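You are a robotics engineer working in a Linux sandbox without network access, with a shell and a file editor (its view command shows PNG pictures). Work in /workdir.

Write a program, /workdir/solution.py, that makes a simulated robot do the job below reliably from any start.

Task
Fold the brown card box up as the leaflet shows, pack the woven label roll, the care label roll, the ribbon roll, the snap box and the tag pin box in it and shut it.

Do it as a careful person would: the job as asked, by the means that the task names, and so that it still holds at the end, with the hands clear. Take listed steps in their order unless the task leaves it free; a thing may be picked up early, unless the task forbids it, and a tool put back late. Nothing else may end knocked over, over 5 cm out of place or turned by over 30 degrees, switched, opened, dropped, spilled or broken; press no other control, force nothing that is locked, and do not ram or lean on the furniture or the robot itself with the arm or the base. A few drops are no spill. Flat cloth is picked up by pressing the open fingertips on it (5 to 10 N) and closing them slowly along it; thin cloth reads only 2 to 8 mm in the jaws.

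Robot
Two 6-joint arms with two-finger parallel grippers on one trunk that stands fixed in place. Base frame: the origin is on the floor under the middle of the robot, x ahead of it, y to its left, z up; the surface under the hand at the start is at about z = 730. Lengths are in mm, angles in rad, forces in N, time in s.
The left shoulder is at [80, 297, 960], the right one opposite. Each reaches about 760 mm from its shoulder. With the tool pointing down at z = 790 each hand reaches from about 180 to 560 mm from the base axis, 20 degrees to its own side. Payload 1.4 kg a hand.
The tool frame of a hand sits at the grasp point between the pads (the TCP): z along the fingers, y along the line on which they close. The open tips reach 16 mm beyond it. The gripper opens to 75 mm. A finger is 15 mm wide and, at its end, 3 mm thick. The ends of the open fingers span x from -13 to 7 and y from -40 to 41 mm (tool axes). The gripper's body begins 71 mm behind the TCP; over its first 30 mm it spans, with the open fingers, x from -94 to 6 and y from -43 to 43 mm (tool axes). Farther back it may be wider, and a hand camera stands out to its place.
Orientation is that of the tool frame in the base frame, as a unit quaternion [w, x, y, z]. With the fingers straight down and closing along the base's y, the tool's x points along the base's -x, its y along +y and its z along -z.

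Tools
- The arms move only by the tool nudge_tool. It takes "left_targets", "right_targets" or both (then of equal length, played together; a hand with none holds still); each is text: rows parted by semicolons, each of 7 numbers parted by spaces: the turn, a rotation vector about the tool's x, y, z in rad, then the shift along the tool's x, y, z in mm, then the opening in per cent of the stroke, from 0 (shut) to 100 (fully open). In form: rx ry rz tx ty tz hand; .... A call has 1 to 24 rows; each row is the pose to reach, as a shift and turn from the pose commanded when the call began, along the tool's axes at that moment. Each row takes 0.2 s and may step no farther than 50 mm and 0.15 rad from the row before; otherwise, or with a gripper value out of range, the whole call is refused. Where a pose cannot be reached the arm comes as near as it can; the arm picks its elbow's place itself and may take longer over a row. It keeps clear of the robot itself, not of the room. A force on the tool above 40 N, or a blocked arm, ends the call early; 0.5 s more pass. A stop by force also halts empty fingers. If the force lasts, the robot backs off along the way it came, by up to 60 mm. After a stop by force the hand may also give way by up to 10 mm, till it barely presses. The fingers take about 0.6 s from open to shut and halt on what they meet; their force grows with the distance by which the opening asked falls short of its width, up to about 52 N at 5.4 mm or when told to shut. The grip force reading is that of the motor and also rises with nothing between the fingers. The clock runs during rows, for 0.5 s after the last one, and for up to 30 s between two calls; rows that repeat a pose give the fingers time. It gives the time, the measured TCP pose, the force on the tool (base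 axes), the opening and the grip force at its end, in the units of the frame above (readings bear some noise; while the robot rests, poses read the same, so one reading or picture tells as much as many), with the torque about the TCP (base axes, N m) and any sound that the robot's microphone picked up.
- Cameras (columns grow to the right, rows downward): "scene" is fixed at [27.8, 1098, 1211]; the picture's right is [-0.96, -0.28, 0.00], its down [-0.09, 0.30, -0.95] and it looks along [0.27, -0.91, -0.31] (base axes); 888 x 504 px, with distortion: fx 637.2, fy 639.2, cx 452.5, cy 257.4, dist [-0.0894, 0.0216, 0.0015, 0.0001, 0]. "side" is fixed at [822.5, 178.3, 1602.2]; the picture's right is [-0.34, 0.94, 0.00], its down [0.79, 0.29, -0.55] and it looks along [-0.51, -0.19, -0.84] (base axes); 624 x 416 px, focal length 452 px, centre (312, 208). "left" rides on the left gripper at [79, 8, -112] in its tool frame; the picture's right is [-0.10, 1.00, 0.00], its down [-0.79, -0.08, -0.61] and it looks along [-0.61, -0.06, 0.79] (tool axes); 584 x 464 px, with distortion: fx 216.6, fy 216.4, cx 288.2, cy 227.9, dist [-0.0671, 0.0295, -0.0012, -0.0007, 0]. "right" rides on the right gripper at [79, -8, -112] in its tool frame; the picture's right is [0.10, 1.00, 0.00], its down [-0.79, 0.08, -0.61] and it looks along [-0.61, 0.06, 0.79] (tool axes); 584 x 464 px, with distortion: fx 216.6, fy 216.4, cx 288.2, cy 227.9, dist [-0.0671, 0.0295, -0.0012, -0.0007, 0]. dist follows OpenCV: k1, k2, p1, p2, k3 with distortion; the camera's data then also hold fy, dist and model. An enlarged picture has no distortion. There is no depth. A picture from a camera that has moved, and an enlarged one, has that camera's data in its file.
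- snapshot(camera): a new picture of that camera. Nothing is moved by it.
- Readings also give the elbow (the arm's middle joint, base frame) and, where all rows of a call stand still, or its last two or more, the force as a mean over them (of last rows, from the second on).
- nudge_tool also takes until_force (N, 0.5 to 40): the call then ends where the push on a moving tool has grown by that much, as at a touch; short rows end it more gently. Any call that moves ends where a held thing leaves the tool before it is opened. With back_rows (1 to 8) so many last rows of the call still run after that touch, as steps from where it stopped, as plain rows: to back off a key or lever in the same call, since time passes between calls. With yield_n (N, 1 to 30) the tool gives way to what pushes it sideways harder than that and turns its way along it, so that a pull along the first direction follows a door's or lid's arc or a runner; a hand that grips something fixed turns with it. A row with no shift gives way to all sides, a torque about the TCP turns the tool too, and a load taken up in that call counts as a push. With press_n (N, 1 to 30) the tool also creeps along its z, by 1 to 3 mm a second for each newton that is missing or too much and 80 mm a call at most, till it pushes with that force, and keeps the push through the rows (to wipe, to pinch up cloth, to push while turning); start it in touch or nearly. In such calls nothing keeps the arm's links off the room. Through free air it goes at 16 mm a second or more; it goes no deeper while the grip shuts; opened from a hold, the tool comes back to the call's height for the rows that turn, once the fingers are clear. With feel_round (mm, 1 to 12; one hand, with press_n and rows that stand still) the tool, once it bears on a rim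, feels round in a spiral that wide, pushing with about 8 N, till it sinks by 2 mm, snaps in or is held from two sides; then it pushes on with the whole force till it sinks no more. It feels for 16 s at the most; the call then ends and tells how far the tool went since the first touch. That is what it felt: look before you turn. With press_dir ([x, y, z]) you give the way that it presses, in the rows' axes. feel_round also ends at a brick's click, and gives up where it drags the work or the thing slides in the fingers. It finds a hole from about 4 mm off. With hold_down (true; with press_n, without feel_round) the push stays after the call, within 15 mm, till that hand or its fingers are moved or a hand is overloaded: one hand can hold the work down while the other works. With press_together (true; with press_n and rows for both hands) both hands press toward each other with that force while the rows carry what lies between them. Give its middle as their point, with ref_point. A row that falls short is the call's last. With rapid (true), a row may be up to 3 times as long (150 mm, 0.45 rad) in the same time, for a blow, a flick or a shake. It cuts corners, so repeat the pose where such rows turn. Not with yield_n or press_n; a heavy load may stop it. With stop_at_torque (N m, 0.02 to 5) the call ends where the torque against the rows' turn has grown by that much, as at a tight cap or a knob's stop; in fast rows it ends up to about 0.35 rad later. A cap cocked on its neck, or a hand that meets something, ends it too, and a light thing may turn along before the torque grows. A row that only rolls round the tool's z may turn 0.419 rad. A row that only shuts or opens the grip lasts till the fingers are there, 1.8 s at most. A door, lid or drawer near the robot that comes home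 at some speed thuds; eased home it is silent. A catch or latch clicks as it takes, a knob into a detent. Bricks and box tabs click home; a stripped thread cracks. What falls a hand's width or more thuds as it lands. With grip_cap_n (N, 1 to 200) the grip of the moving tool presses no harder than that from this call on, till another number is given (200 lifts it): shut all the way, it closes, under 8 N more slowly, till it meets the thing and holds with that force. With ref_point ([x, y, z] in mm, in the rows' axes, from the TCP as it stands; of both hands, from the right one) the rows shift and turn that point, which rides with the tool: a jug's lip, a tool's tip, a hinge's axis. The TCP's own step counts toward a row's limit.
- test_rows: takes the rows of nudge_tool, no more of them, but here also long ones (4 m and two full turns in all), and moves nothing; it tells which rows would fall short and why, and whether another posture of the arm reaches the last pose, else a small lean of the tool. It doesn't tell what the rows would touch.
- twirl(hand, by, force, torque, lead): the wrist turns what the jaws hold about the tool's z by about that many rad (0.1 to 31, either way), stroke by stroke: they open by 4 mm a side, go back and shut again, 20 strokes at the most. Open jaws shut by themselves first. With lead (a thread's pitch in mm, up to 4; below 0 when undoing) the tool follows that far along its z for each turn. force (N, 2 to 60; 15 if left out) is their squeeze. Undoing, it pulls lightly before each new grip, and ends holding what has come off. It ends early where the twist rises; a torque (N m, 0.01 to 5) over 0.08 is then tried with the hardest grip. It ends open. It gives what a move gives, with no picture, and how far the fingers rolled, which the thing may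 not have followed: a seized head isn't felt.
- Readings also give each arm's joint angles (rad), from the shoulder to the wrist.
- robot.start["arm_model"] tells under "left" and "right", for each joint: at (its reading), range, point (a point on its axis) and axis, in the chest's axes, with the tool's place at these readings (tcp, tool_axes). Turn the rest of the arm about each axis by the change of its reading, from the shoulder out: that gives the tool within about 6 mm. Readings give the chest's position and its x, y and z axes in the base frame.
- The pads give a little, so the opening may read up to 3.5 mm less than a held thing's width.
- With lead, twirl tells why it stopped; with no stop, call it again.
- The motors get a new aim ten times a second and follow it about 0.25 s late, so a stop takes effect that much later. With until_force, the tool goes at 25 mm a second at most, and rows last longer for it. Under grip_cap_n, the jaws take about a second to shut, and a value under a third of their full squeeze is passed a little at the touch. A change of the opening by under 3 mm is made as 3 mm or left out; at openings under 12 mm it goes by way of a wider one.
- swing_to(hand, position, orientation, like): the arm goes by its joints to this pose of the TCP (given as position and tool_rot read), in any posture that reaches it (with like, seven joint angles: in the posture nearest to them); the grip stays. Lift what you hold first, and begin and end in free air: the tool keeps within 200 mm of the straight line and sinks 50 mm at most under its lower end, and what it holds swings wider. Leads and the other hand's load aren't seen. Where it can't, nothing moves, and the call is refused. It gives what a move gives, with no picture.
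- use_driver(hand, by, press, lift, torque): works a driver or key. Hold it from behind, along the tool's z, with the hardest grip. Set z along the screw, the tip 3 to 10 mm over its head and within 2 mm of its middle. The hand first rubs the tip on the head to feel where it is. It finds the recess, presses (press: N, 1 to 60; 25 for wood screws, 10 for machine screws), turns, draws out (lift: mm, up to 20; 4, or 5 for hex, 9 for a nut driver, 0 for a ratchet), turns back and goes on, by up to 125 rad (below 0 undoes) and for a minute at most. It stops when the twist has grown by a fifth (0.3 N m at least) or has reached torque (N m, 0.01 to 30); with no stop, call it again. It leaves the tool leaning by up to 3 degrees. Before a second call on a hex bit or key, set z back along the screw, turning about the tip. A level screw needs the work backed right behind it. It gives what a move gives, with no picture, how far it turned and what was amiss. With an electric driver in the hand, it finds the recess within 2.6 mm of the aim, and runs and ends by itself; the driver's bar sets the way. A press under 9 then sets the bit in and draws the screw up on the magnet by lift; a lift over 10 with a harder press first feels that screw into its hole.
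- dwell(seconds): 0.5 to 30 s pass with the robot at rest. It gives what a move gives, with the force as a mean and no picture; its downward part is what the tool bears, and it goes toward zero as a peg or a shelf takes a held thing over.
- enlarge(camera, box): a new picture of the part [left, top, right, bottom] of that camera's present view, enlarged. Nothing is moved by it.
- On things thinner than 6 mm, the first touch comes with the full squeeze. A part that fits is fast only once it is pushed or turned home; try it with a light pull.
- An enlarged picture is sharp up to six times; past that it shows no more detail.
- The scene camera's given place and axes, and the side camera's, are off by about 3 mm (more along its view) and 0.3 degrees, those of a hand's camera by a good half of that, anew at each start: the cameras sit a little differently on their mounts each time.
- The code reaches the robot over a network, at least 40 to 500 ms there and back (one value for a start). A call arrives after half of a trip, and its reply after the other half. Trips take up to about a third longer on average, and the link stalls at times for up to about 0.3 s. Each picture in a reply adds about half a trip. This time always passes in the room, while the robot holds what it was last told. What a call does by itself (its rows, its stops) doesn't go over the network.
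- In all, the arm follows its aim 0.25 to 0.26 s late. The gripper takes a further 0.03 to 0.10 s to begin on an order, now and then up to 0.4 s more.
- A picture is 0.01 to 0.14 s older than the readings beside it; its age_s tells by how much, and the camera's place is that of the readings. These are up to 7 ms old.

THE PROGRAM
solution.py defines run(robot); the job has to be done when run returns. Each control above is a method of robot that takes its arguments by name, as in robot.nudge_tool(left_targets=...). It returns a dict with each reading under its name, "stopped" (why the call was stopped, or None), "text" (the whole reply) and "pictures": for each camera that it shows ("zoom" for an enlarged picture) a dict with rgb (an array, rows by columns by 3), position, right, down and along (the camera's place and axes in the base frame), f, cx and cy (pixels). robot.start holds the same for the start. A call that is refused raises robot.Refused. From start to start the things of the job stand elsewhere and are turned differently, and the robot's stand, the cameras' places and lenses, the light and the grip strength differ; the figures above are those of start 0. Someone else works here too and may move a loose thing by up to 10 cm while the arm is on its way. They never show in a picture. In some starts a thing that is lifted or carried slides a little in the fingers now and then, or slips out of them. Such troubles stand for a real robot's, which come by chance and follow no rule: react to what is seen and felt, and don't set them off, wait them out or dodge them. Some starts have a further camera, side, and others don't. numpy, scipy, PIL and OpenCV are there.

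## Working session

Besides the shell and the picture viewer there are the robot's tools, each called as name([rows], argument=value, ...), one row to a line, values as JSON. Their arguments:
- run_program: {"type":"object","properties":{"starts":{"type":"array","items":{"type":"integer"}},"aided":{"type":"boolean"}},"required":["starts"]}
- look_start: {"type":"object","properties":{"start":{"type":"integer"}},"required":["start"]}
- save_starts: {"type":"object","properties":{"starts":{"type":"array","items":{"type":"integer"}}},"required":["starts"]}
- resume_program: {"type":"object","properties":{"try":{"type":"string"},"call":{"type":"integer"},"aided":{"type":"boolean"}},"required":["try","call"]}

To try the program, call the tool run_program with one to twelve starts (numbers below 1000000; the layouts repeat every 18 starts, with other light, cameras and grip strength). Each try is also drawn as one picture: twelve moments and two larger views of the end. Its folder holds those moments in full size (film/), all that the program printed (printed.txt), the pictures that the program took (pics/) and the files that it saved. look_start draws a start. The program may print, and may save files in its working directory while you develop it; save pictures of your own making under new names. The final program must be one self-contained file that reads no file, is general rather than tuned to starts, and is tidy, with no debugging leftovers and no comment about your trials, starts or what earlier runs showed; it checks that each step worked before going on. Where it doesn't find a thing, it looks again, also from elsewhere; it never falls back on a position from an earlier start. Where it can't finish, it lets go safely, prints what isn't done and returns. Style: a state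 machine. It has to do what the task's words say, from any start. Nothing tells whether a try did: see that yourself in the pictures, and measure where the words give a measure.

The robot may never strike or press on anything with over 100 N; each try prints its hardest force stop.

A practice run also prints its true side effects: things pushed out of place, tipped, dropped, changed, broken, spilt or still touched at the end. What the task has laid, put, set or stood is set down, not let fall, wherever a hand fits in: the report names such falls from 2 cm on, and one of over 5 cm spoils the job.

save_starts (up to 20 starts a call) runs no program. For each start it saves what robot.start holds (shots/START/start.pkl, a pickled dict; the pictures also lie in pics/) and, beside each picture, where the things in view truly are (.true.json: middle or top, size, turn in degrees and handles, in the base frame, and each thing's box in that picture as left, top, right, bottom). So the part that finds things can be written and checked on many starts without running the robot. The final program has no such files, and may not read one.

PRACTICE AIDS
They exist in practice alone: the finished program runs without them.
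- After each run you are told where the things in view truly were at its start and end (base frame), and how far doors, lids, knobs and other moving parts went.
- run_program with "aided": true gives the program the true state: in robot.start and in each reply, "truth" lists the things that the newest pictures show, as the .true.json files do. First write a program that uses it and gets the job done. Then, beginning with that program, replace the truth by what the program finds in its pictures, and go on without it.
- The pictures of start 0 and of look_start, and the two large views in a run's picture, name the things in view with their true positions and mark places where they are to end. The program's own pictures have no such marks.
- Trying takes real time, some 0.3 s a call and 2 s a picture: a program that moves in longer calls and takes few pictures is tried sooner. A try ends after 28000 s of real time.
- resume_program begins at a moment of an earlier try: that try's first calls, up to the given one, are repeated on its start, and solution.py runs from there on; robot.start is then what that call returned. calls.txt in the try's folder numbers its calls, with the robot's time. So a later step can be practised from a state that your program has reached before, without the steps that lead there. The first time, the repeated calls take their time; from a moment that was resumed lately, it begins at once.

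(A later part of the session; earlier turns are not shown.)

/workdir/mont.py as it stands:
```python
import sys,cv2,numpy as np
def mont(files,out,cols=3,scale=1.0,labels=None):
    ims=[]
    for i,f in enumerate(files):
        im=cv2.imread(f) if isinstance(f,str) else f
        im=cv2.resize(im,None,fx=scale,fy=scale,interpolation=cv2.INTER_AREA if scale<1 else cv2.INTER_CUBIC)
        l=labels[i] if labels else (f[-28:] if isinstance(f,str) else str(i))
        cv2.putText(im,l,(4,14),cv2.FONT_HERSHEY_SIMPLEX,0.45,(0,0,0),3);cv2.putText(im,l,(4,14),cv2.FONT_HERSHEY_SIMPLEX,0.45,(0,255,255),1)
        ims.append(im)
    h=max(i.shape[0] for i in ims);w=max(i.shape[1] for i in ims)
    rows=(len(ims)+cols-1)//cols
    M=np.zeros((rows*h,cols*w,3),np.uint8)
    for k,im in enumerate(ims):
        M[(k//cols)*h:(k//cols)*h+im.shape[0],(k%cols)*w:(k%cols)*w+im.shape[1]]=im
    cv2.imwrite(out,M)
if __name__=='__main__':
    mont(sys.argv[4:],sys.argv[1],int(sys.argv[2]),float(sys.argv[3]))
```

run_program(starts=[4])

```text
start 4: the program ran to its end; ended at 13 s after 10 calls; force stops 0; side effects: none; picture: runs/003_start4/film.png
truly, at the start (base frame, mm): brown card box middle [379.0, 28.0, 731.0], turned 177.0 degrees; woven label roll middle [491.0, -284.0, 739.0], turned 12.0 degrees; brown card box inside top [379.0, 26.0, 733.0], turned 177.0 degrees; care label roll middle [602.0, -163.0, 740.0], turned -83.0 degrees; ribbon roll middle [576.0, 24.0, 738.0], turned -171.0 degrees; snap box middle [693.0, 242.0, 740.0], turned 122.0 degrees; tag pin box middle [600.0, 123.0, 740.0], turned -125.0 degrees; brown card box wall top middle [384.0, 143.0, 731.0], turned to -0.0 degrees (shut 90.0, open 0.0); brown card box inner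 wall middle [386.0, 168.0, 731.0], turned to 0.0 degrees (shut 90.0, open 0.0); brown card box front wall middle [383.0, 117.0, 731.0], turned to -0.0 degrees (shut 90.0, open 0.0); brown card box right front ear middle [264.0, 125.0, 731.0], turned to -0.0 degrees (shut 90.0, open 0.0); brown card box left front ear middle [502.0, 114.0, 731.0], turned to -0.0 degrees (shut 90.0, open 0.0); brown card box right side middle [260.0, 33.0, 731.0], turned to 0.0 degrees (shut 90.0, open 0.0); brown card box left side middle [498.0, 22.0, 731.0], turned to 0.0 degrees (shut 90.0, open 0.0); brown card box back wall middle [375.0, -62.0, 731.0], turned to -0.0 degrees (shut 90.0, open 0.0); brown card box right back ear middle [256.0, -56.0, 731.0], turned to 0.0 degrees (shut 90.0, open 0.0)
truly, at the end (base frame, mm): brown card box middle [379.0, 28.0, 731.0], turned 177.0 degrees; woven label roll middle [491.0, -284.0, 739.0], turned 12.0 degrees; brown card box inside top [379.0, 26.0, 733.0], turned 177.0 degrees; care label roll middle [602.0, -163.0, 740.0], turned -83.0 degrees; ribbon roll middle [576.0, 24.0, 738.0], turned -171.0 degrees; snap box middle [693.0, 242.0, 740.0], turned 122.0 degrees; tag pin box middle [600.0, 123.0, 740.0], turned -125.0 degrees; brown card box left side middle [498.0, 22.0, 732.0], turned to 0.0 degrees (shut 90.0, open 0.0); brown card box left front ear middle [502.0, 114.0, 732.0], turned to 0.0 degrees (shut 90.0, open 0.0); brown card box front wall middle [383.0, 117.0, 732.0], turned to 0.0 degrees (shut 90.0, open 0.0); brown card box left back ear middle [494.0, -66.0, 732.0], turned to 0.0 degrees (shut 90.0, open 0.0); brown card box back wall middle [375.0, -62.0, 732.0], turned to 0.0 degrees (shut 90.0, open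 0.0); brown card box wall top middle [384.0, 143.0, 732.0], turned to -0.0 degrees (shut 90.0, open 0.0); brown card box inner wall middle [385.0, 168.0, 732.0], turned to -0.0 degrees (shut 90.0, open 0.0); brown card box right side middle [260.0, 33.0, 732.0], turned to 0.0 degrees (shut 90.0, open 0.0); brown card box left lid wing middle [479.0, -153.0, 732.0], turned to 0.0 degrees (shut 90.0, open 0.0)
truly, parts that move: brown card box wall top turns from 90 (shut) to 0 (open) degrees: -0 at the start, -0 to -0 on the way, -0 at the end; brown card box inner wall turns from 90 (shut) to 0 (open) degrees: 0 at the start, 0 to 0 on the way, -0 at the end; brown card box front wall turns from 90 (shut) to 0 (open) degrees: -0 at the start, -0 to -0 on the way, 0 at the end; brown card box right front ear turns from 90 (shut) to 0 (open) degrees: -0 at the start, -0 to -0 on the way, -0 at the end; brown card box left front ear turns from 90 (shut) to 0 (open) degrees: -0 at the start, -0 to -0 on the way, 0 at the end; brown card box right side turns from 90 (shut) to 0 (open) degrees: 0 at the start, 0 to 0 on the way, 0 at the end; brown card box left side turns from 90 (shut) to 0 (open) degrees: 0 at the start, 0 to 0 on the way, 0 at the end; brown card box back wall turns from 90 (shut) to 0 (open) degrees: -0 at the start, -0 to -0 on the way, 0 at the end
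e: [0.5, -0.1, 1.5]
left_mean force: [-0.19, 0.28, 1.45]
left_ft_torque: [-0.03, -0.01, 0.0]
left_gripper_width: 0.0
left_grip_force: 37.8
left_joint angles: [0.557, 1.176, 0.0, 0.913, 1.023, 1.58, 0.548]
left_elbow: [283.9, 160.0, 1060.8]
right_position: [262.5, -463.4, 937.6]
right_tool_rot: [-0.01, 0.005, 1.0, 0.003]
right_contact_force: [0.5, 0.9, 0.1]
right_mean force: [0.36, 0.07, 0.13]
right_ft_torque: [-0.01, -0.02, 0.0]
right_gripper_width: 75.0
right_grip_force: 0.1
right_joint angles: [-0.581, 0.124, 0.0, 1.868, 1.171, 1.578, -0.572]
right_elbow: [103.9, -329.0, 1222.1]
left joints allow a turn about the tool's z of: [2.618, -1.396]
chest position: [-0.2, -0.0, 960.0]
chest axes: [[1.0, 0.0, 0.0], [0.0, 1.0, 0.0], [0.0, 0.0, 1.0]]
t: 11.6
left_position: [452.3, 30.1, 750.0]
left_tool_rot: [0.015, 0.005, 1.0, -0.004]
left_contact_force: [0.5, 0.7, 2.0]
left_mean force: [-0.26, 0.36, 1.39]
left_still pressing with: 5
left_ft_torque: [0.04, 0.07, 0.0]
left_gripper_width: 0.0
left_grip_force: 38.0
left_joint angles: [0.557, 1.178, 0.0, 0.913, 1.023, 1.58, 0.548]
left_elbow: [283.9, 160.0, 1060.8]
right_position: [262.5, -463.4, 937.6]
right_tool_rot: [-0.01, 0.005, 1.0, 0.003]
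right_contact_force: [-1.0, -0.3, -0.2]
right_mean force: [0.06, -0.1, 0.07]
right_ft_torque: [0.02, -0.01, -0.06]
right_gripper_width: 75.0
right_grip_force: 0.1
right_joint angles: [-0.581, 0.124, 0.0, 1.868, 1.171, 1.578, -0.572]
right_elbow: [103.9, -329.0, 1222.1]
left joints allow a turn about the tool's z of: [2.618, -1.396]
chest position: [-0.2, -0.0, 960.0]
chest axes: [[1.0, 0.0, 0.0], [0.0, 1.0, 0.0], [0.0, 0.0, 1.0]]
t: 13.0
left_position: [447.6, 33.6, 752.2]
left_tool_rot: [0.004, 0.005, 1.0, 0.003]
left_contact_force: [1.9, -0.8, -0.9]
left_mean force: [1.99, -1.28, -1.19]
left_ft_torque: [-0.01, -0.05, -0.02]
left_gripper_width: 0.0
left_grip_force: 37.5
left_joint angles: [0.557, 1.175, 0.0, 0.913, 1.049, 1.58, 0.546]
left_elbow: [284.0, 161.0, 1061.9]
right_position: [262.5, -463.4, 937.6]
right_tool_rot: [-0.01, 0.005, 1.0, 0.003]
right_contact_force: [-0.3, 0.6, -0.2]
right_mean force: [0.46, 0.05, -0.03]
right_ft_torque: [-0.05, -0.02, 0.01]
right_gripper_width: 75.0
right_grip_force: 0.1
right_joint angles: [-0.581, 0.124, 0.0, 1.868, 1.171, 1.578, -0.572]
right_elbow: [103.9, -329.0, 1222.1]
left joints allow a turn about the tool's z of: [2.618, -1.396]
chest position: [-0.2, -0.0, 960.0]
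chest axes: [[1.0, 0.0, 0.0], [0.0, 1.0, 0.0], [0.0, 0.0, 1.0]]
```

```bash
cd /workdir; grep -v '^right\|^chest' runs/003_start4/printed.txt | cut -c1-900; ls runs/003_start4/pics; cat runs/003_start4/calls.txt
```

```text
/workdir/runs/003_start4 True ['Refused', 'start']
0.7698690891265869 dict_keys(['stopped', 'text', 't', 'left_position', 'left_tool_rot', 'left_contact_force', 'left_ft_torque', 'left_gripper_width', 'left_grip_force', 'left_joint angles', 'left_elbow', 'right_position', 'right_tool_rot', 'right_contact_force', 'right_ft_torque', 'right_gripper_width', 'right_grip_force', 'right_joint angles', 'right_elbow', "left joints allow a turn about the tool's z of", 'chest position', 'chest axes', 'pictures']) t: 2.3
left_position: [449.5, 32.2, 784.5]
left_tool_rot: [0.011, 0.01, 1.0, -0.002]
left_contact_force: [-5.3, 3.2, -1.3]
left_ft_torque: [0.01, 0.01, -0.01]
left_gripper_width: 75.0
left_grip_force: 0.1
left_joint angles: [0.559, 1.119, 0.0, 0.892, 1.11, 1.58, 0.539]
left_elbow: [278.0, 164.0, 1076.0]
left joints allow a turn about the tool's z of: [2.618, -1.396]
0.5444254875183105 t: 4.1
left_position: [449.9, 31.6, 785.0]
left_tool_rot: [0.012, 0.008, 1.0, -0.002]
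left_contact_force: [-5.7, 3.2, 1.2]
left_mean force: [-4.76, 3.06, 0.06]
left_ft_torque: [-0.02, -0.01, -0.02]
left_gripper_width: 75.0
left_grip_force: 0.1
left_joint angles: [0.559, 1.119, 0.0, 0.887, 1.114, 1.58, 0.543]
left_elbow: [278.1, 164.0, 1075.1]
0.4978957176208496 dict_keys(['stopped', 'text', 'taken', 'pictures']) taken
left hand would fall short: row 1 (row 1: the arm can't take that pose from this posture; short by 470.0 mm and 0.0 rad; no clear posture reaches the last pose from here) dict_keys(['stopped', 'text', 'left hand would fall short', 'pictures'])
1.3444156646728516 t: 8.4
left_position: [452.4, 30.1, 750.2]
left_tool_rot: [0.015, 0.005, 1.0, -0.004]
left_contact_force: [-0.3, 0.4, 4.0]
left_ft_torque: [-0.03, -0.02, -0.04]
left_gripper_width: 0.0
left_grip_force: 37.5
left_joint angles: [0.557, 1.178, 0.0, 0.913, 1.023, 1.58, 0.548]
left_elbow: [283.9, 160.0, 1060.8]
left joints allow a turn about the tool's z of: [2.618, -1.396]
stopped in row 4 (left hand): the force on the tool changed by as much as was asked; the commanded pose now lies on the row's line, as far along as the tool got
t: 10.2
left_position: [452.3, 30.1, 750.3]
left_tool_rot: [0.015, 0.005, 1.0, -0.004]
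left_contact_force: [0.5, -0.1, 1.5]
left_mean force: [-0.19, 0.28, 1.45]
left_ft_torque: [-0.03, -0.01, 0.0]
left_gripper_width: 0.0
left_grip_force: 37.8
left_joint angles: [0.557, 1.176, 0.0, 0.913, 1.023, 1.58, 0.548]
left_elbow: [283.9, 160.0, 1060.8]
left joints allow a turn about the tool's z of: [2.618, -1.396]
t: 11.6
left_position: [452.3, 30.1, 750.0]
left_tool_rot: [0.015, 0.005, 1.0, -0.004]
left_contact_force: [0.5, 0.7, 2.0]
left_mean force: [-0.26, 0.36, 1.39]
left_still pressing with: 5
left_ft_torque: [0.04, 0.07, 0.0]
left_gripper_width: 0.0
left_grip_force: 38.0
left_joint angles: [0.557, 1.178, 0.0, 0.913, 1.023, 1.58, 0.548]
left_elbow: [283.9, 160.0, 1060.8]
left joints allow a turn about the tool's z of: [2.618, -1.396]
t: 13.0
left_position: [447.6, 33.6, 752.2]
left_tool_rot: [0.004, 0.005, 1.0, 0.003]
left_contact_force: [1.9, -0.8, -0.9]
left_mean force: [1.99, -1.28, -1.19]
left_ft_torque: [-0.01, -0.05, -0.02]
left_gripper_width: 0.0
left_grip_force: 37.5
left_joint angles: [0.557, 1.175, 0.0, 0.913, 1.049, 1.58, 0.546]
left_elbow: [284.0, 161.0, 1061.9]
left joints allow a turn about the tool's z of: [2.618, -1.396]
000_left.json
000_left.png
000_right.json
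000_right.png
000_scene.json
000_scene.png
000_side.json
000_side.png
003_left.json
003_left.png
007_left.json
007_left.png
011_side.json
011_side.png
1 2.3 s nudge_tool
2 4.1 s dwell
3 4.3 s snapshot
4 4.7 s test_rows
5 8.4 s nudge_tool
6 8.7 s snapshot
7 10.2 s nudge_tool
8 11.6 s nudge_tool
9 13.0 s nudge_tool
10 13.2 s snapshot
```

View /workdir/runs/003_start4/film.png

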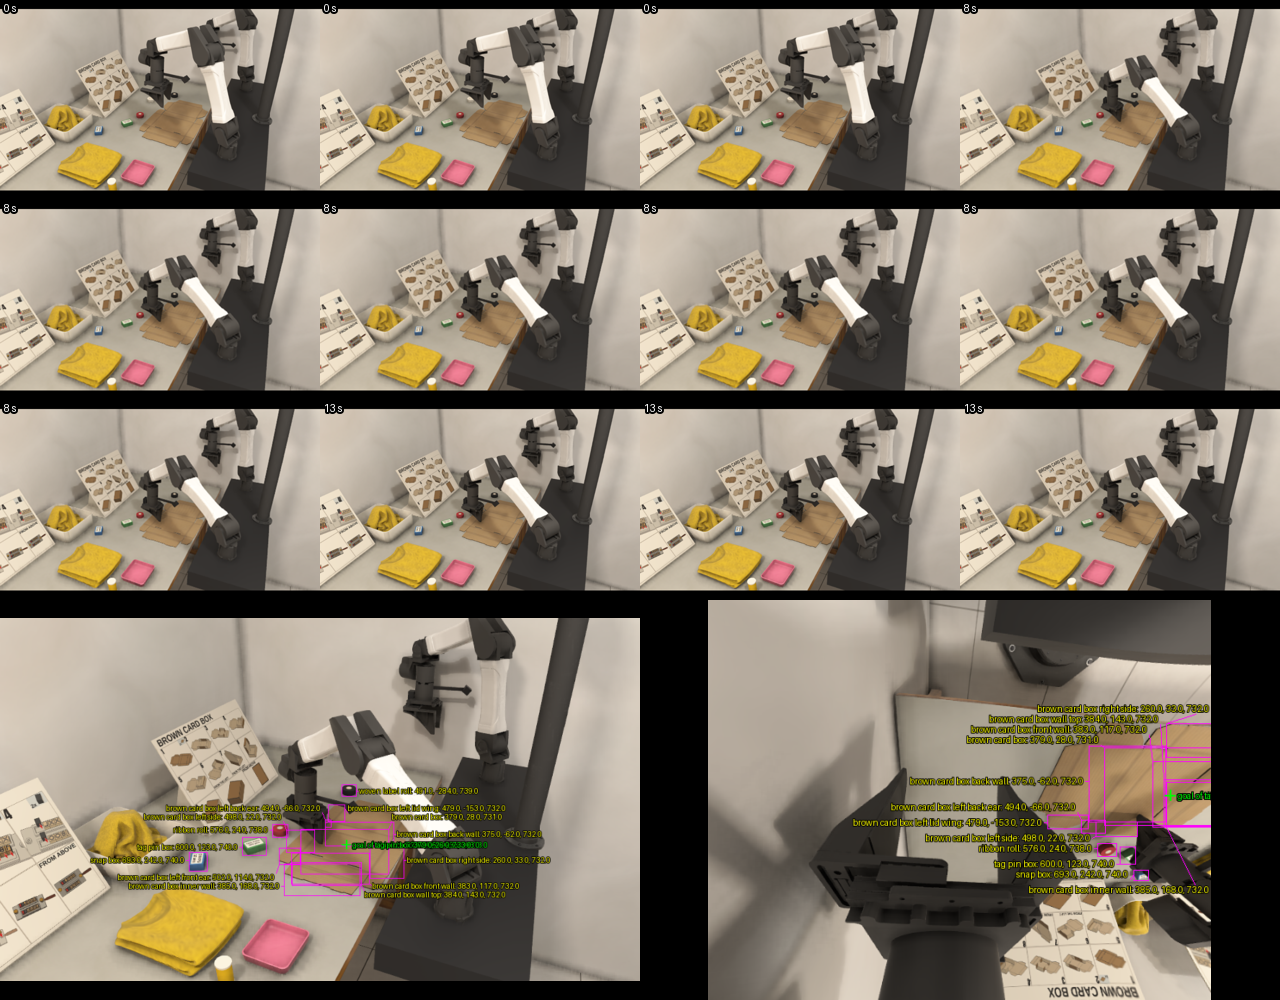

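```bash
cd /workdir; python3 mont.py v/a.png 3 1 runs/003_start4/pics/00{3,7}_left.png runs/003_start4/pics/011_side.png; cat runs/003_start4/pics/00{3,7}_left.json
```

```text
{"position": [368.1, 41.0, 895.2], "right": [0.1123, 0.9937, -0.0027], "down": [0.7701, -0.0853, 0.6322], "along": [0.6279, -0.0731, -0.7748], "f": 216.6, "cx": 288.2, "cy": 227.9, "fy": 216.4, "dist": [-0.0671, 0.0295, -0.0012, -0.0007, 0], "model": "radial", "age_s": 0.075}{"position": [370.1, 39.8, 859.8], "right": [0.1073, 0.9942, -0.0055], "down": [0.7676, -0.0793, 0.636], "along": [0.6319, -0.0724, -0.7717], "f": 216.6, "cx": 288.2, "cy": 227.9, "fy": 216.4, "dist": [-0.0671, 0.0295, -0.0012, -0.0007, 0], "model": "radial", "age_s": 0.076}
```

View /workdir/v/a.png

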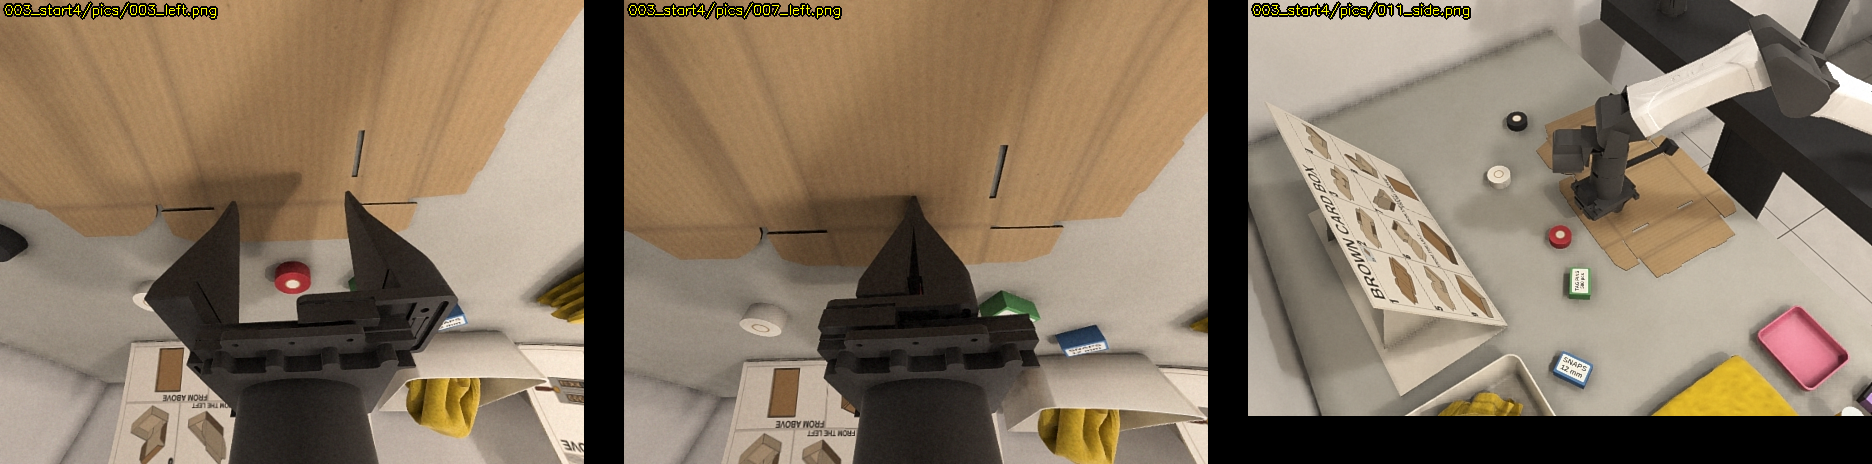

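```bash
mkdir -p /workdir/dev; cd /workdir; cat > /tmp/k.py <<'E'
import pickle,numpy as np
np.set_printoptions(precision=3,suppress=True,linewidth=200)
for s in [0,1,2,3,13]:
  d=pickle.load(open(f'shots/{s}/start.pkl','rb'))
  for h in ['left','right']:
    m=d['arm_model'][h];P=np.array(m['point']);A=np.array(m['axis']);q=np.array(m['at']);T=np.array(m['tool_axes']);tcp=np.array(m['tcp'])
    n=A[1]; r=np.cross(n,[0,0,1]); 
    pl=lambda v:np.array([v@r,v[2]])
    u=pl(P[3]-P[1]);f=pl(P[4]-P[3])
    # wrist centre
    M=np.stack([A[5],-A[6]],1);t=np.linalg.lstsq(M,P[6]-P[5],rcond=None)[0];W=P[5]+t[0]*A[5]
    w=pl(W-P[4])
    ang=lambda v:np.arctan2(v[0],v[1])
    print(h,'yaw',np.arctan2(r[1],r[0]).round(4),q[0],'sh',pl(P[1]-P[0]),'L',np.linalg.norm(u).round(2),np.linalg.norm(f).round(2),np.linalg.norm(w).round(2),'ang',np.array([ang(u)-q[1],ang(f)-q[1]-q[3],(ang(w)-q[1]-q[3]-q[4]+3)%(2*np.pi)-3]),'off',((W-P[1])@n).round(2),'tcp',T@(tcp-W),T.T@(tcp-W), P[0])
E
python3 /tmp/k.py
```

```text
left yaw -0.1647 0.16476 sh [19.975 40.9  ] L 264.01 252.35 74.03 ang [-0.    -0.24   0.001] off 0.07 tcp [ 44.039  -0.078 166.257] [ 43.191  -0.078 166.48 ] [ 60.  300.  -40.9]
right yaw -0.3862 -0.38624 sh [19.962 40.9  ] L 264.02 252.2 73.98 ang [ 0.   -0.24  0.  ] off -0.0 tcp [ 43.945  -0.061 166.271] [ 51.447  -0.127 164.105] [  60.  -300.   -40.9]
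left yaw -0.1149 0.11484 sh [20.032 40.9  ] L 264.04 252.22 74.02 ang [ 0.   -0.24 -0.  ] off -0.06 tcp [ 44.036   0.005 166.286] [ 41.654   0.001 166.899] [ 60.  300.  -40.9]
right yaw 0.8021 0.80215 sh [20.014 40.9  ] L 264.0 252.23 73.96 ang [-0.   -0.24 -0.  ] off -0.08 tcp [ 44.033   0.009 166.292] [ 42.085  -0.029 166.796] [  60.  -300.   -40.9]
left yaw -0.4636 0.46356 sh [20.035 40.9  ] L 263.98 252.24 73.95 ang [-0.   -0.24 -0.  ] off 0.09 tcp [ 44.016  -0.032 166.394] [ 45.727  -0.036 165.932] [ 60.  300.  -40.9]
right yaw 0.5986 0.59865 sh [19.998 40.9  ] L 263.99 252.26 74.07 ang [-0.   -0.24 -0.  ] off -0.05 tcp [ 44.028   0.004 166.276] [ 46.451   0.008 165.615] [  60.  -300.   -40.9]
left yaw 0.4792 -0.47927 sh [20.038 40.9  ] L 264.05 252.19 73.99 ang [-0.    -0.24  -0.001] off 0.04 tcp [ 44.03    0.011 166.379] [ 46.007   0.033 165.843] [ 60.  300.  -40.9]
right yaw 0.2669 0.26686 sh [20.014 40.9  ] L 263.99 252.25 74.03 ang [-0.   -0.24 -0.  ] off 0.03 tcp [ 44.013  -0.069 166.334] [ 43.647  -0.069 166.43 ] [  60.  -300.   -40.9]
left yaw 0.3558 -0.3557 sh [20.026 40.9  ] L 263.99 252.28 74.01 ang [-0.   -0.24  0.  ] off 0.05 tcp [ 43.956   0.041 166.321] [ 51.936   0.112 164.005] [ 60.  300.  -40.9]
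right yaw 0.0373 0.03718 sh [20.016 40.9  ] L 264.04 252.23 73.99 ang [-0.    -0.24  -0.001] off -0.1 tcp [ 44.002   0.048 166.268] [ 44.252   0.065 166.202] [  60.  -300.   -40.9]
```

```bash
cd /workdir; cat > dev/kin.py <<'E'
import numpy as np
from scipy.spatial.transform import Rotation as Rot
SGN={'left':-1.0,'right':1.0}
LO=np.array([-2.583,-1.536,0.035,-1.536,0.035,-2.059]);HI=np.array([3.019,2.059,3.054,1.536,3.107,2.059])
def Rx(a): c,s=np.cos(a),np.sin(a); return np.array([[1,0,0],[0,c,-s],[0,s,c]])
def Ry(a): c,s=np.cos(a),np.sin(a); return np.array([[c,0,s],[0,1,0],[-s,0,c]])
def Rz(a): c,s=np.cos(a),np.sin(a); return np.array([[c,-s,0],[s,c,0],[0,0,1]])
def T_(R=np.eye(3),p=(0,0,0)):
    T=np.eye(4);T[:3,:3]=R;T[:3,3]=p;return T
def inv(T): return T_(T[:3,:3].T,-T[:3,:3].T@T[:3,3])
DOWN=np.diag([-1.,1,-1])
def chain(h,q):
    s=SGN[h];Z=Rz(s*q[0]);b=np.array([60,-s*300,960.])
    sh=b+Z@[20,0,0];el=sh+Z@Ry(q[1])@[0,0,264];w4=el+Z@Ry(q[1]+q[2]-0.24)@[0,0,252.24]
    R0=Z@Ry(q[1]+q[2]+q[3]);W=w4+R0@[0,0,74]
    R=R0@Rx(s*(q[4]-np.pi/2))@Rz(s*q[5]);p=W+R@[44,0,166.3]
    pts=[b,sh,el,w4,W,W];ax=[np.array([0,0,s]),Z[:,1],Z[:,1],Z[:,1],s*R0[:,0],s*R[:,2]]
    return T_(R,p),np.array(pts),np.array(ax)
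def fk(h,q): return chain(h,q)[0]
def jac(h,q):
    T,P,A=chain(h,q); return np.r_[np.cross(A,T[:3,3]-P).T,A.T]
def ik(h,T):
    s=SGN[h];R=T[:3,:3];W=T[:3,3]-R@[44,0,166.3]-[60,-s*300,960.]
    yaw=np.arctan2(W[1],W[0]);M=Rz(-yaw)@R;z=M[:,2]
    pit=np.arctan2(z[0],z[2]); pit=(pit+np.pi/4)%(2*np.pi)-np.pi/4
    a5=-np.arcsin(np.clip(z[1],-1,1));N=Rx(-a5)@Ry(-pit)@M;a6=np.arctan2(N[1,0],N[0,0])
    r=np.hypot(W[0],W[1])-20-74*np.sin(pit);hh=W[2]-74*np.cos(pit)
    c=(r*r+hh*hh-264**2-252.24**2)/(2*264*252.24)
    if abs(c)>1: return None
    e=np.arccos(c);q1=np.arctan2(r,hh)-np.arctan2(252.24*np.sin(e),264+252.24*c);q2=e+0.24
    return np.array([s*yaw,q1,q2,pit-q1-q2,np.pi/2+s*a5,s*a6])
def margin(q): return -9 if q is None else min((q-LO).min(),(HI-q).min())
def readT(r,h):
    w=r[h+'_tool_rot'];return T_(Rot.from_quat([w[1],w[2],w[3],w[0]]).as_matrix(),r[h+'_position'])
def readq(r,h): return np.delete(np.array(r[h+'_joint angles']),2)
def quat(R): x=Rot.from_matrix(R).as_quat(); return [float(x[3]),float(x[0]),float(x[1]),float(x[2])]
def rv(R): return Rot.from_matrix(R).as_rotvec()
def vr(v): return Rot.from_rotvec(v).as_matrix()
def interp(A,B,t): return T_(A[:3,:3]@vr(t*rv(A[:3,:3].T@B[:3,:3])),A[:3,3]+t*(B[:3,3]-A[:3,3]))
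def rowtext(C,Ts,g):
    out=[]
    for i,T in enumerate(Ts):
        D=inv(C)@T; out.append(' '.join('%.5f'%v for v in rv(D[:3,:3]))+' '+' '.join('%.2f'%v for v in D[:3,3])+' %.1f'%(g[i] if np.ndim(g) else g))
    return '; '.join(out)
E
cat > /tmp/k.py <<'E'
import pickle,sys;sys.path.insert(0,'dev')
from kin import *
np.set_printoptions(precision=3,suppress=True,linewidth=200)
for s in [0,1,2,3,13]:
  d=pickle.load(open(f'shots/{s}/start.pkl','rb'))
  for h in ['left','right']:
    q=readq(d,h);T=readT(d,h);F=fk(h,q)
    print(F[:3,3]-T[:3,3],rv(F[:3,:3].T@T[:3,:3]),ik(h,T)-q)
E
python3 /tmp/k.py
cat > solution.py <<'E'
import sys,pickle,time;sys.path.insert(0,'/workdir/dev')
from kin import *
def run(robot):
    log=[];rng=np.random.default_rng(1)
    for h in ['left','right']:
        s=SGN[h]
        C=T_(DOWN,[350,-s*150,880])
        r=robot.swing_to(hand=h,position=C[:3,3].tolist(),orientation=quat(C[:3,:3]))
        print(r['text'][:300])
        def go(T,step=40,rstep=0.12,tag='',hold=0):
            nonlocal C
            D=inv(C)@T;n=int(max(1,np.ceil(max(np.linalg.norm(D[:3,3])/step,np.linalg.norm(rv(D[:3,:3]))/rstep))));n=min(n,24-hold)
            r=robot.nudge_tool(**{h+'_targets':rowtext(C,[interp(C,T,min(1,(i+1)/n)) for i in range(n+hold)],0)})
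            C=T;r.pop('pictures');log.append((h,tag,T,r));return r
        go(C,tag='sync',hold=3)
        # hysteresis loops per joint
        q0=ik(h,C)
        for j in range(6):
            a=[0.05,0.05,0.05,0.1,0.1,0.1][j]
            for f in [.2,.4,.6,.8,1,.8,.6,.4,.2,0,-.2,-.4,-.6,-.8,-1,-.8,-.6,-.4,-.2,0]:
                q=q0.copy();q[j]+=a*f;go(fk(h,q),tag='hy%d'%j)
        k=0
        while k<25:
            T=T_(Rz(rng.uniform(-1,1))@vr(np.r_[rng.uniform(-.5,.5),rng.uniform(-.7,.2),0])@DOWN,[rng.uniform(260,540),-s*rng.uniform(-60,250),rng.uniform(810,870)])
            if margin(ik(h,T))<0.1: continue
            k+=1
            go(T,tag='rnd')
            r=robot.dwell(seconds=1);r.pop('pictures');log.append((h,'dw',T,r))
            r=robot.snapshot(camera=h);log.append((h,'pic',T,r))
        go(T_(DOWN,[300,-s*330,940]))
    pickle.dump(log,open('log.pkl','wb'))
E
```

```text
[ 0.049  0.119 -0.038] [-0.     0.001  0.001] [ 0.001  0.001 -0.001  0.001 -0.    -0.   ]
[ 0.238 -0.092  0.145] [-0.001  0.001  0.   ] [-0.001  0.     0.001  0.    -0.001 -0.001]
[ 0.144 -0.176  0.094] [-0.001  0.001  0.001] [-0.     0.     0.     0.001  0.    -0.001]
[-0.485 -0.191 -0.385] [-0.002 -0.001 -0.001] [-0.001 -0.    -0.001 -0.001 -0.001 -0.002]
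[-0.141 -0.012  0.02 ] [ 0.001  0.001 -0.   ] [-0.001  0.001 -0.001  0.001 -0.001 -0.001]
[-0.201  0.058 -0.555] [-0.    -0.002  0.001] [-0.    -0.001 -0.001  0.001  0.001  0.001]
[-0.169 -0.006 -0.008] [0.001 0.    0.   ] [-0.     0.001 -0.001  0.001 -0.001 -0.   ]
[-0.003 -0.102  0.071] [-0.001 -0.     0.001] [-0.    -0.     0.001 -0.001 -0.     0.001]
[-0.067  0.057 -0.438] [ 0.    -0.001 -0.   ] [ 0.    -0.001 -0.001  0.001 -0.     0.   ]
[-0.114 -0.389  0.321] [-0.  0.  0.] [ 0.001  0.001  0.    -0.001 -0.     0.001]
```

run_program(starts=[2], aided=true)

```text
start 2: the program ran to its end; ended at 402 s after 396 calls; force stops 0; side effects: none; picture: runs/004_start2/film.png
truly, at the start (base frame, mm): brown card box middle [383.0, 56.0, 731.0], turned 179.0 degrees; woven label roll middle [649.0, -163.0, 739.0], turned -44.0 degrees; brown card box inside top [383.0, 54.0, 733.0], turned 179.0 degrees; care label roll middle [672.0, -25.0, 740.0], turned 43.0 degrees; ribbon roll middle [595.0, 93.0, 738.0], turned 7.0 degrees; snap box middle [587.0, 339.0, 740.0], turned -136.0 degrees; tag pin box middle [645.0, 163.0, 740.0], turned 81.0 degrees; brown card box right lid wing middle [270.0, -117.0, 731.0], turned to 0.0 degrees (shut 90.0, open 0.0); brown card box lid middle [379.0, -117.0, 731.0], turned to -0.0 degrees (shut 90.0, open 0.0); brown card box right back ear middle [262.0, -30.0, 731.0], turned to 0.0 degrees (shut 90.0, open 0.0); brown card box back wall middle [381.0, -33.0, 731.0], turned to -0.0 degrees (shut 90.0, open 0.0); brown card box lid flap middle [377.0, -197.0, 731.0], turned to 0.0 degrees (shut 90.0, open 0.0); brown card box right side middle [264.0, 59.0, 731.0], turned to 0.0 degrees (shut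 90.0, open 0.0); brown card box left lid wing middle [487.0, -122.0, 731.0], turned to 0.0 degrees (shut 90.0, open 0.0); brown card box left back ear middle [500.0, -35.0, 731.0], turned to 0.0 degrees (shut 90.0, open 0.0); brown card box right front ear middle [266.0, 151.0, 731.0], turned to -0.0 degrees (shut 90.0, open 0.0)
truly, at the end (base frame, mm): brown card box middle [383.0, 56.0, 731.0], turned 179.0 degrees; woven label roll middle [649.0, -163.0, 739.0], turned -44.0 degrees; brown card box inside top [383.0, 54.0, 733.0], turned 179.0 degrees; care label roll middle [672.0, -25.0, 740.0], turned 43.0 degrees; ribbon roll middle [595.0, 93.0, 738.0], turned 7.0 degrees; snap box middle [587.0, 339.0, 740.0], turned -136.0 degrees; tag pin box middle [645.0, 163.0, 740.0], turned 81.0 degrees; brown card box lid flap middle [377.0, -197.0, 731.0], turned to 0.0 degrees (shut 90.0, open 0.0); small square tray middle [370.0, 460.0, 741.0], turned -90.0 degrees; spare label bundle middle [335.0, 572.0, 742.0], turned -84.0 degrees; brown card box right lid wing middle [270.0, -117.0, 731.0], turned to 0.0 degrees (shut 90.0, open 0.0); brown card box lid middle [379.0, -117.0, 731.0], turned to -0.0 degrees (shut 90.0, open 0.0); thread reel middle [415.0, 570.0, 757.0], turned 90.0 degrees; brown card box right front ear middle [266.0, 151.0, 731.0], turned to -0.0 degrees (shut 90.0, open 0.0); brown card box inner wall middle [386.0, 197.0, 731.0], turned to 0.0 degrees (shut 90.0, open 0.0); brown card box wall top middle [386.0, 171.0, 731.0], turned to -0.0 degrees (shut 90.0, open 0.0)
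truly, parts that move: brown card box right lid wing turns from 90 (shut) to 0 (open) degrees: 0 at the start, 0 to 0 on the way, 0 at the end; brown card box lid turns from 90 (shut) to 0 (open) degrees: -0 at the start, -0 to -0 on the way, -0 at the end; brown card box right back ear turns from 90 (shut) to 0 (open) degrees: 0 at the start, 0 to 0 on the way, 0 at the end; brown card box back wall turns from 90 (shut) to 0 (open) degrees: -0 at the start, -0 to -0 on the way, -0 at the end; brown card box lid flap turns from 90 (shut) to 0 (open) degrees: 0 at the start, 0 to 0 on the way, 0 at the end; brown card box right side turns from 90 (shut) to 0 (open) degrees: 0 at the start, 0 to 0 on the way, 0 at the end; brown card box left lid wing turns from 90 (shut) to 0 (open) degrees: 0 at the start, 0 to 0 on the way, 0 at the end; brown card box left back ear turns from 90 (shut) to 0 (open) degrees: 0 at the start, 0 to 0 on the way, 0 at the end
t: 1.0
left_position: [336.6, 151.4, 882.2]
left_tool_rot: [-0.03, -0.006, 1.0, 0.007]
left_contact_force: [0.6, 0.1, 0.1]
left_ft_torque: [-0.05, 0.12, 0.05]
left_gripper_width: 75.0
left_grip_force: 0.0
left_joint angles: [0.428, 0.424, 0.0, 1.716, 1.063, 1.559, 0.438]
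left_elbow: [177.1, 247.0, 1
t: 199.7
left_position: [239.3, 387.1, 944.3]
left_tool_rot: [-0.092, -0.03, 0.992, -0.085]
left_contact_force: [-2.1, -1.8, -1.7]
left_ft_torque: [-0.01, -0.04, 0.04]
left_gripper_width: 0.0
left_grip_force: 42.3
left_joint angles: [-0.44, 0.11, 0.0, 1.913, 1.354, 1.487, -0.389]
left_elbow: [104.9,
```

```bash
cd /workdir; cat > /tmp/k.py <<'E'
import pickle,sys;sys.path.insert(0,'dev')
from kin import *
np.set_printoptions(precision=0,suppress=True,linewidth=200)
L=pickle.load(open('runs/004_start2/log.pkl','rb'))
for j in range(6):
    X=[(ik(h,T),ik(h,readT(r,h))) for h,tag,T,r in L if h=='left' and tag=='hy%d'%j]
    q0=X[-1][0][j]
    if j==0: print('cmd',np.array([1000*(a[j]-q0) for a,b in X]))
    print(j,'act',np.array([1000*(b[j]-q0) for a,b in X]))
for hh in ['left','right']:
  prev=None
  for h,tag,T,r in L:
    if h!=hh or tag not in('rnd','dw'): continue
    qc=ik(h,T);q=ik(h,readT(r,h))
    if tag=='rnd':
        q1=q
        if prev is not None: dq=qc-prev
        else: dq=qc*0
        prev=qc
    elif hh=='left': print(np.sign(dq),1000*(q1-qc),1000*(q-qc),readT(r,h)[:3,3]-T[:3,3],r[h+'_mean force'],r['stopped'] or '')
E
python3 /tmp/k.py
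```

```text
cmd [ 10.  20.  30.  40.  50.  40.  30.  20.  10.   0. -10. -20. -30. -40. -50. -40. -30. -20. -10.   0.]
0 act [  7.  12.  25.  30.  46.  43.  38.  32.  18.   9.  -1. -10. -22. -32. -43. -41. -37. -26. -17.  -9.]
1 act [  6.   5.  14.  20.  32.  32.  30.  30.  28.  27.  20.  17.  -3.  -9. -17. -18. -18. -16. -15. -14.]
2 act [ -2.  10.  12.  20.  34.  39.  38.  29.  28.  20.   1.  -6. -15. -25. -32. -33. -33. -31. -26. -17.]
3 act [  7.  19.  42.  61.  81.  85.  75.  58.  36.  17.  -3. -29. -39. -65. -83. -85. -81. -58. -41. -22.]
4 act [  8.  22.  44.  64.  84.  83.  75.  53.  36.  14.  -4. -24. -44. -61. -86. -86. -71. -55. -39. -20.]
5 act [  9.  20.  42.  63.  81.  88.  77.  59.  39.  18.  -1. -23. -45. -63. -80. -84. -78. -59. -38. -19.]
[0. 0. 0. 0. 0. 0.] [ -65. -451.  725. -261. -278.  -56.] [ -65. -449.  713. -246. -256.  -50.] [-57.  36.  20.] [-4.04, 3.67, -0.11] 
[-1. -1.  1. -1. -1.  1.] [-258. -215.   13.  292. -202. -242.] [-259. -216.   14.  294. -220. -243.] [-45.  42.  42.] [1.27, -1.13, 0.63] 
[ 1.  1. -1.  1.  1. -1.] [ -85. -374.  354.   33. -282.   49.] [ -84. -374.  353.   32. -277.   39.] [-64.  55.  48.] [-2.2, 3.02, -0.51] 
[-1. -1.  1.  1. -1. -1.] [-167. -222.  226.  114. -197. -104.] [-168. -223.  227.  127. -214. -135.] [-57.  53.  39.] [-0.79, -0.29, 0.4] 
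[-1.  1. -1. -1. -1.  1.] [-176. -133.  264.  112. -187. -152.] [-177. -131.  260.  111. -191. -132.] [-73.  59.   5.] [-3.77, -0.42, 0.22] 
[ 1. -1.  1. -1.  1. -1.] [-237. -293.   66.  315. -300.  -99.] [-237. -291.   66.  317. -295. -110.] [-56.  46.  45.] [1.86, -0.14, 0.74] 
[-1.  1. -1.  1. -1.  1.] [-170. -177.  265.   82. -196. -177.] [-170. -175.  263.   93. -199. -155.] [-65.  56.  23.] [-2.86, -0.06, -0.08] 
[-1.  1. -1.  1. -1. -1.] [-170.  -83.  284.   73. -113. -156.] [-170.  -85.  284.   83. -120. -179.] [-77.  50.  -1.] [-3.86, -1.39, 0.28] 
[ 1. -1.  1. -1.  1.  1.] [-287. -268.   63.  280. -274. -269.] [-287. -269.   64.  293. -260. -233.] [-56.  49.  46.] [2.29, 0.29, 0.65] 
[-1.  1. -1.  1.  1. -1.] [-163. -234.  300.   -2. -199. -165.] [-163. -234.  292.   19. -185. -174.] [-73.  42.  28.] [-2.91, 0.99, -0.18] 
[ 1. -1.  1. -1. -1.  1.] [-175. -323.  151.  329. -237.  -65.] [-173. -325.  153.  295. -247.  -47.] [-62.  50.  51.] [2.61, 0.01, 0.06] 
[ 1. -1. -1.  1.  1.  1.] [ -92. -426.  146.  286. -294.   47.] [ -92. -425.  144.  295. -270.   51.] [-63.  49.  60.] [0.4, 0.57, -1.91] 
[-1.  1. -1.  1. -1. -1.] [-161. -207.  262.   68. -231.    1.] [-161. -206.  259.   81. -234.  -34.] [-74.  51.   7.] [-3.39, -0.11, -0.05] 
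[ 1.  1. -1.  1.  1.  1.] [-156. -223.  267.   51. -187. -176.] [-156. -222.  267.   59. -191. -163.] [-63.  48.  36.] [-0.15, 0.58, 0.75] 
[-1. -1.  1. -1. -1. -1.] [-228. -215.  125.  283. -251.  -66.] [-228. -217.  128.  274. -253.  -71.] [-70.  50.  21.] [2.58, -0.92, -0.22] 
[ 1.  1. -1.  1.  1.  1.] [-114. -321.  411.  -88. -250. -140.] [-114. -320.  407.  -54. -240. -136.] [-68.  48.  38.] [-2.92, 2.09, -0.23] 
[-1. -1.  1. -1. -1. -1.] [-143. -247.  195.  180. -230.   16.] [-145. -248.  199.  165. -249.   -3.] [-61.  50.  41.] [2.62, -1.56, 0.06] 
[ 1.  1. -1.  1.  1.  1.] [ -81. -358.  317.   36. -291.  -10.] [ -82. -359.  316.   59. -277.   18.] [-66.  50.  43.] [-1.87, 3.15, -0.46] 
[-1.  1. -1.  1. -1. -1.] [-114. -285.  382.  -29. -236.    2.] [-115. -284.  380.  -28. -243.  -14.] [-73.  50.  14.] [-3.66, 1.53, -0.2] 
[-1. -1.  1. -1. -1. -1.] [-156. -202.  311.   27. -216.   23.] [-157. -201.  310.   27. -240.   -1.] [-64.  60.   5.] [-2.47, 0.12, -0.93] 
[ 1. -1.  1.  1.  1.  1.] [-149. -269.  268.   30. -268. -148.] [-148. -273.  268.   40. -261. -119.] [-55.  53.  35.] [2.58, -1.06, -0.44] 
[-1.  1.  1. -1.  1. -1.] [-114. -290.  277.   67. -267.  -50.] [-113. -291.  279.   62. -265.  -67.] [-72.  48.  25.] [2.23, -1.48, -0.27] 
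[-1. -1.  1. -1. -1. -1.] [-284. -189.   96.  349. -233.  -94.] [-288. -189.   98.  321. -263. -101.] [-79.  49.   2.] [1.98, -0.15, 0.25] 
[-1.  1. -1.  1. -1.  1.] [-216.  -88.  176.  133. -158. -205.] [-216.  -89.  175.  142. -162. -183.] [-75.  52.   2.] [-2.67, -0.98, -0.14] 
[ 1. -1.  1. -1.  1. -1.] [-106. -332.  193.  224. -286.  106.] [-104. -334.  196.  219. -269.   92.] [-65.  51.  33.] [1.88, -1.38, 0.01] 
```

```bash
cd /workdir; cat > /tmp/k.py <<'E'
import pickle,sys;sys.path.insert(0,'dev')
from kin import *
np.set_printoptions(precision=0,suppress=True,linewidth=200)
L=pickle.load(open('runs/004_start2/log.pkl','rb'))
for i in [0,20,40,60,80,100,119,120,121,122,124]:
    h,tag,T,r=L[i]; print(i,h,tag,T[:3,3],1000*(ik(h,readT(r,h))-ik(h,T)),r['t'])
print(L[121][3]['text'])
for h,tag,T,r in L:
    if h=='right' and tag in('sync','dw'): print(tag,1000*(ik(h,readT(r,h))-ik(h,T)),readT(r,h)[:3,3]-T[:3,3])
ks=set()
for h,tag,T,r in L:
    for k in r:
        if k not in ks: ks.add(k); print(k, end=' | ')
E
python3 /tmp/k.py
```

```text
0 left sync [350. 150. 880.] [  5.   6.  -4.  12. -11.  11.] 2.7
20 left hy0 [350. 150. 880.] [-9.  6. -5.  9. -7.  9.] 18.9
40 left hy1 [350. 150. 880.] [ -4. -14.  -5.   6.  -5.   8.] 34.8
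60 left hy2 [350. 150. 880.] [ -4. -11. -17.   5.  -7.   6.] 50.7
80 left hy3 [350. 150. 880.] [ -2. -11.  -4. -22.  -5.   6.] 66.4
100 left hy4 [350. 150. 880.] [ -3.  -9.  -5. -11. -20.   5.] 82.2
119 left hy5 [350. 151. 880.] [ -2.  -8.  -3.  -9.  -9. -18.] 97.2
120 left hy5 [350. 150. 880.] [ -1.  -7.  -3.  -9.  -9. -19.] 97.9
121 left rnd [526.  37. 835.] [ -65. -451.  725. -261. -278.  -56.] 99.5
122 left dw [526.  37. 835.] [ -65. -449.  713. -246. -256.  -50.] 101.1
124 left rnd [268. 174. 842.] [-258. -215.   13.  292. -202. -242.] 103.4
t: 99.5
left_position: [467.7, 70.0, 852.2]
left_tool_rot: [0.185, -0.002, 0.974, 0.132]
left_contact_force: [-3.7, 3.6, -0.3]
left_ft_torque: [-0.01, 0.01, -0.01]
left_gripper_width: 0.0
left_grip_force: 42.7
left_joint angles: [0.616, 0.84, 0.0, 1.155, 0.986, 2.004, 0.583]
left_elbow: [236.9, 175.0, 1136.0]
left hand out of reach, approached as far as the arm can: row 5 (row 5: the arm would meet the other arm; short by 9.0 mm and 0.035 rad)
right_position: [317.6, -91.6, 940.5]
right_tool_rot: [-0.003, -0.006, 1.0, 0.007]
right_contact_force: [0.2, -0.2, 0.2]
right_ft_torque: [-0.02, 0.04, 0.03]
right_gripper_width: 75.0
right_grip_force: 0.0
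right_joint angles: [0.599, 0.37, 0.0, 1.545, 1.225, 1.555, 0.586]
right_elbow: [154.9, -235.0, 1206.2]
left joints allow a turn about the tool's z of: [0.0, -1.396]
chest position: [-0.1, -0.0, 959.9]
chest axes: [[1.0, 0.0, 0.0], [0.0, 1.0, 0.0], [0.0, 0.0, 1.0]]
sync [ -3. -12. -11.  10.  -5.   7.] [2. 1. 6.]
dw [  5. -13.  16. -14. -19. -14.] [-3.  4.  0.]
dw [  4.  15.  -8. -10.  17.  12.] [ 3. -0. -3.]
dw [ -9. -17.  19.   6. -15. -15.] [-5. -4.  1.]
dw [ -2. -24.  29. -20. -24. -12.] [-3.  1.  3.]
dw [  7. -23.  20. -18.  13.  13.] [2. 1. 5.]
dw [ -2. -22.  15.  -5. -16.  -3.] [-2.  1.  6.]
dw [ -9.  36. -14.  11.  15.  10.] [  3.  -6. -13.]
dw [  0.  26. -69.  19.  11.  -8.] [6. 1. 4.]
dw [  8.  36. -19.  18.  18.  11.] [ -2.   1. -12.]
dw [ -8. -32.  33. -19.  15.  -7.] [ 3. -6.  8.]
dw [ -8.  26. -14.  10.  20.  10.] [ 3. -4. -5.]
dw [  3. -19.  14. -12. -15. -11.] [-1.  3.  5.]
dw [  4. -15.  26. -24. -11.  -9.] [-4. -0. -0.]
dw [  5. -14.   7. -15.  20.  13.] [3. 2. 5.]
dw [  7.  34. -17. -14. -11. -11.] [ 1.  6. -9.]
dw [ -6.  26.  -5. -19.  13.   9.] [ 5. -0. -8.]
dw [  7. -11.  -1.  12. -16.  -4.] [-3.  5.  5.]
dw [ -1.  25. -10. -11. -13.  -6.] [ 1.  3. -6.]
dw [ -6. -14.  22.  -3.  16.   8.] [-1. -6. -1.]
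dw [  8. -17.  21. -17. -16.  -7.] [-4.  4.  2.]
dw [  5.  39. -29.  25.  16.  12.] [ -1.  -0. -12.]
dw [ -2.   9.  17.  -8. -14.  -7.] [-5. -2. -8.]
dw [  7. -16.  13.  -4. -18.  11.] [-3.  5.  2.]
dw [ -5.  20. -18.   0.  10. -10.] [ 4. -2. -4.]
dw [  2. -22.  25. -15.  11.  -8.] [ 0. -1.  4.]
stopped | text | t | left_position | left_tool_rot | left_contact_force | left_mean force | left_ft_torque | left_gripper_width | left_grip_force | left_joint angles | left_elbow | right_position | right_tool_rot | right_contact_force | right_mean force | right_ft_torque | right_gripper_width | right_grip_force | right_joint angles | right_elbow | left joints allow a turn about the tool's z of | chest position | chest axes | truth | left hand out of reach, approached as far as the arm can | taken | pictures | right joints allow a turn about the tool's z of | 
```

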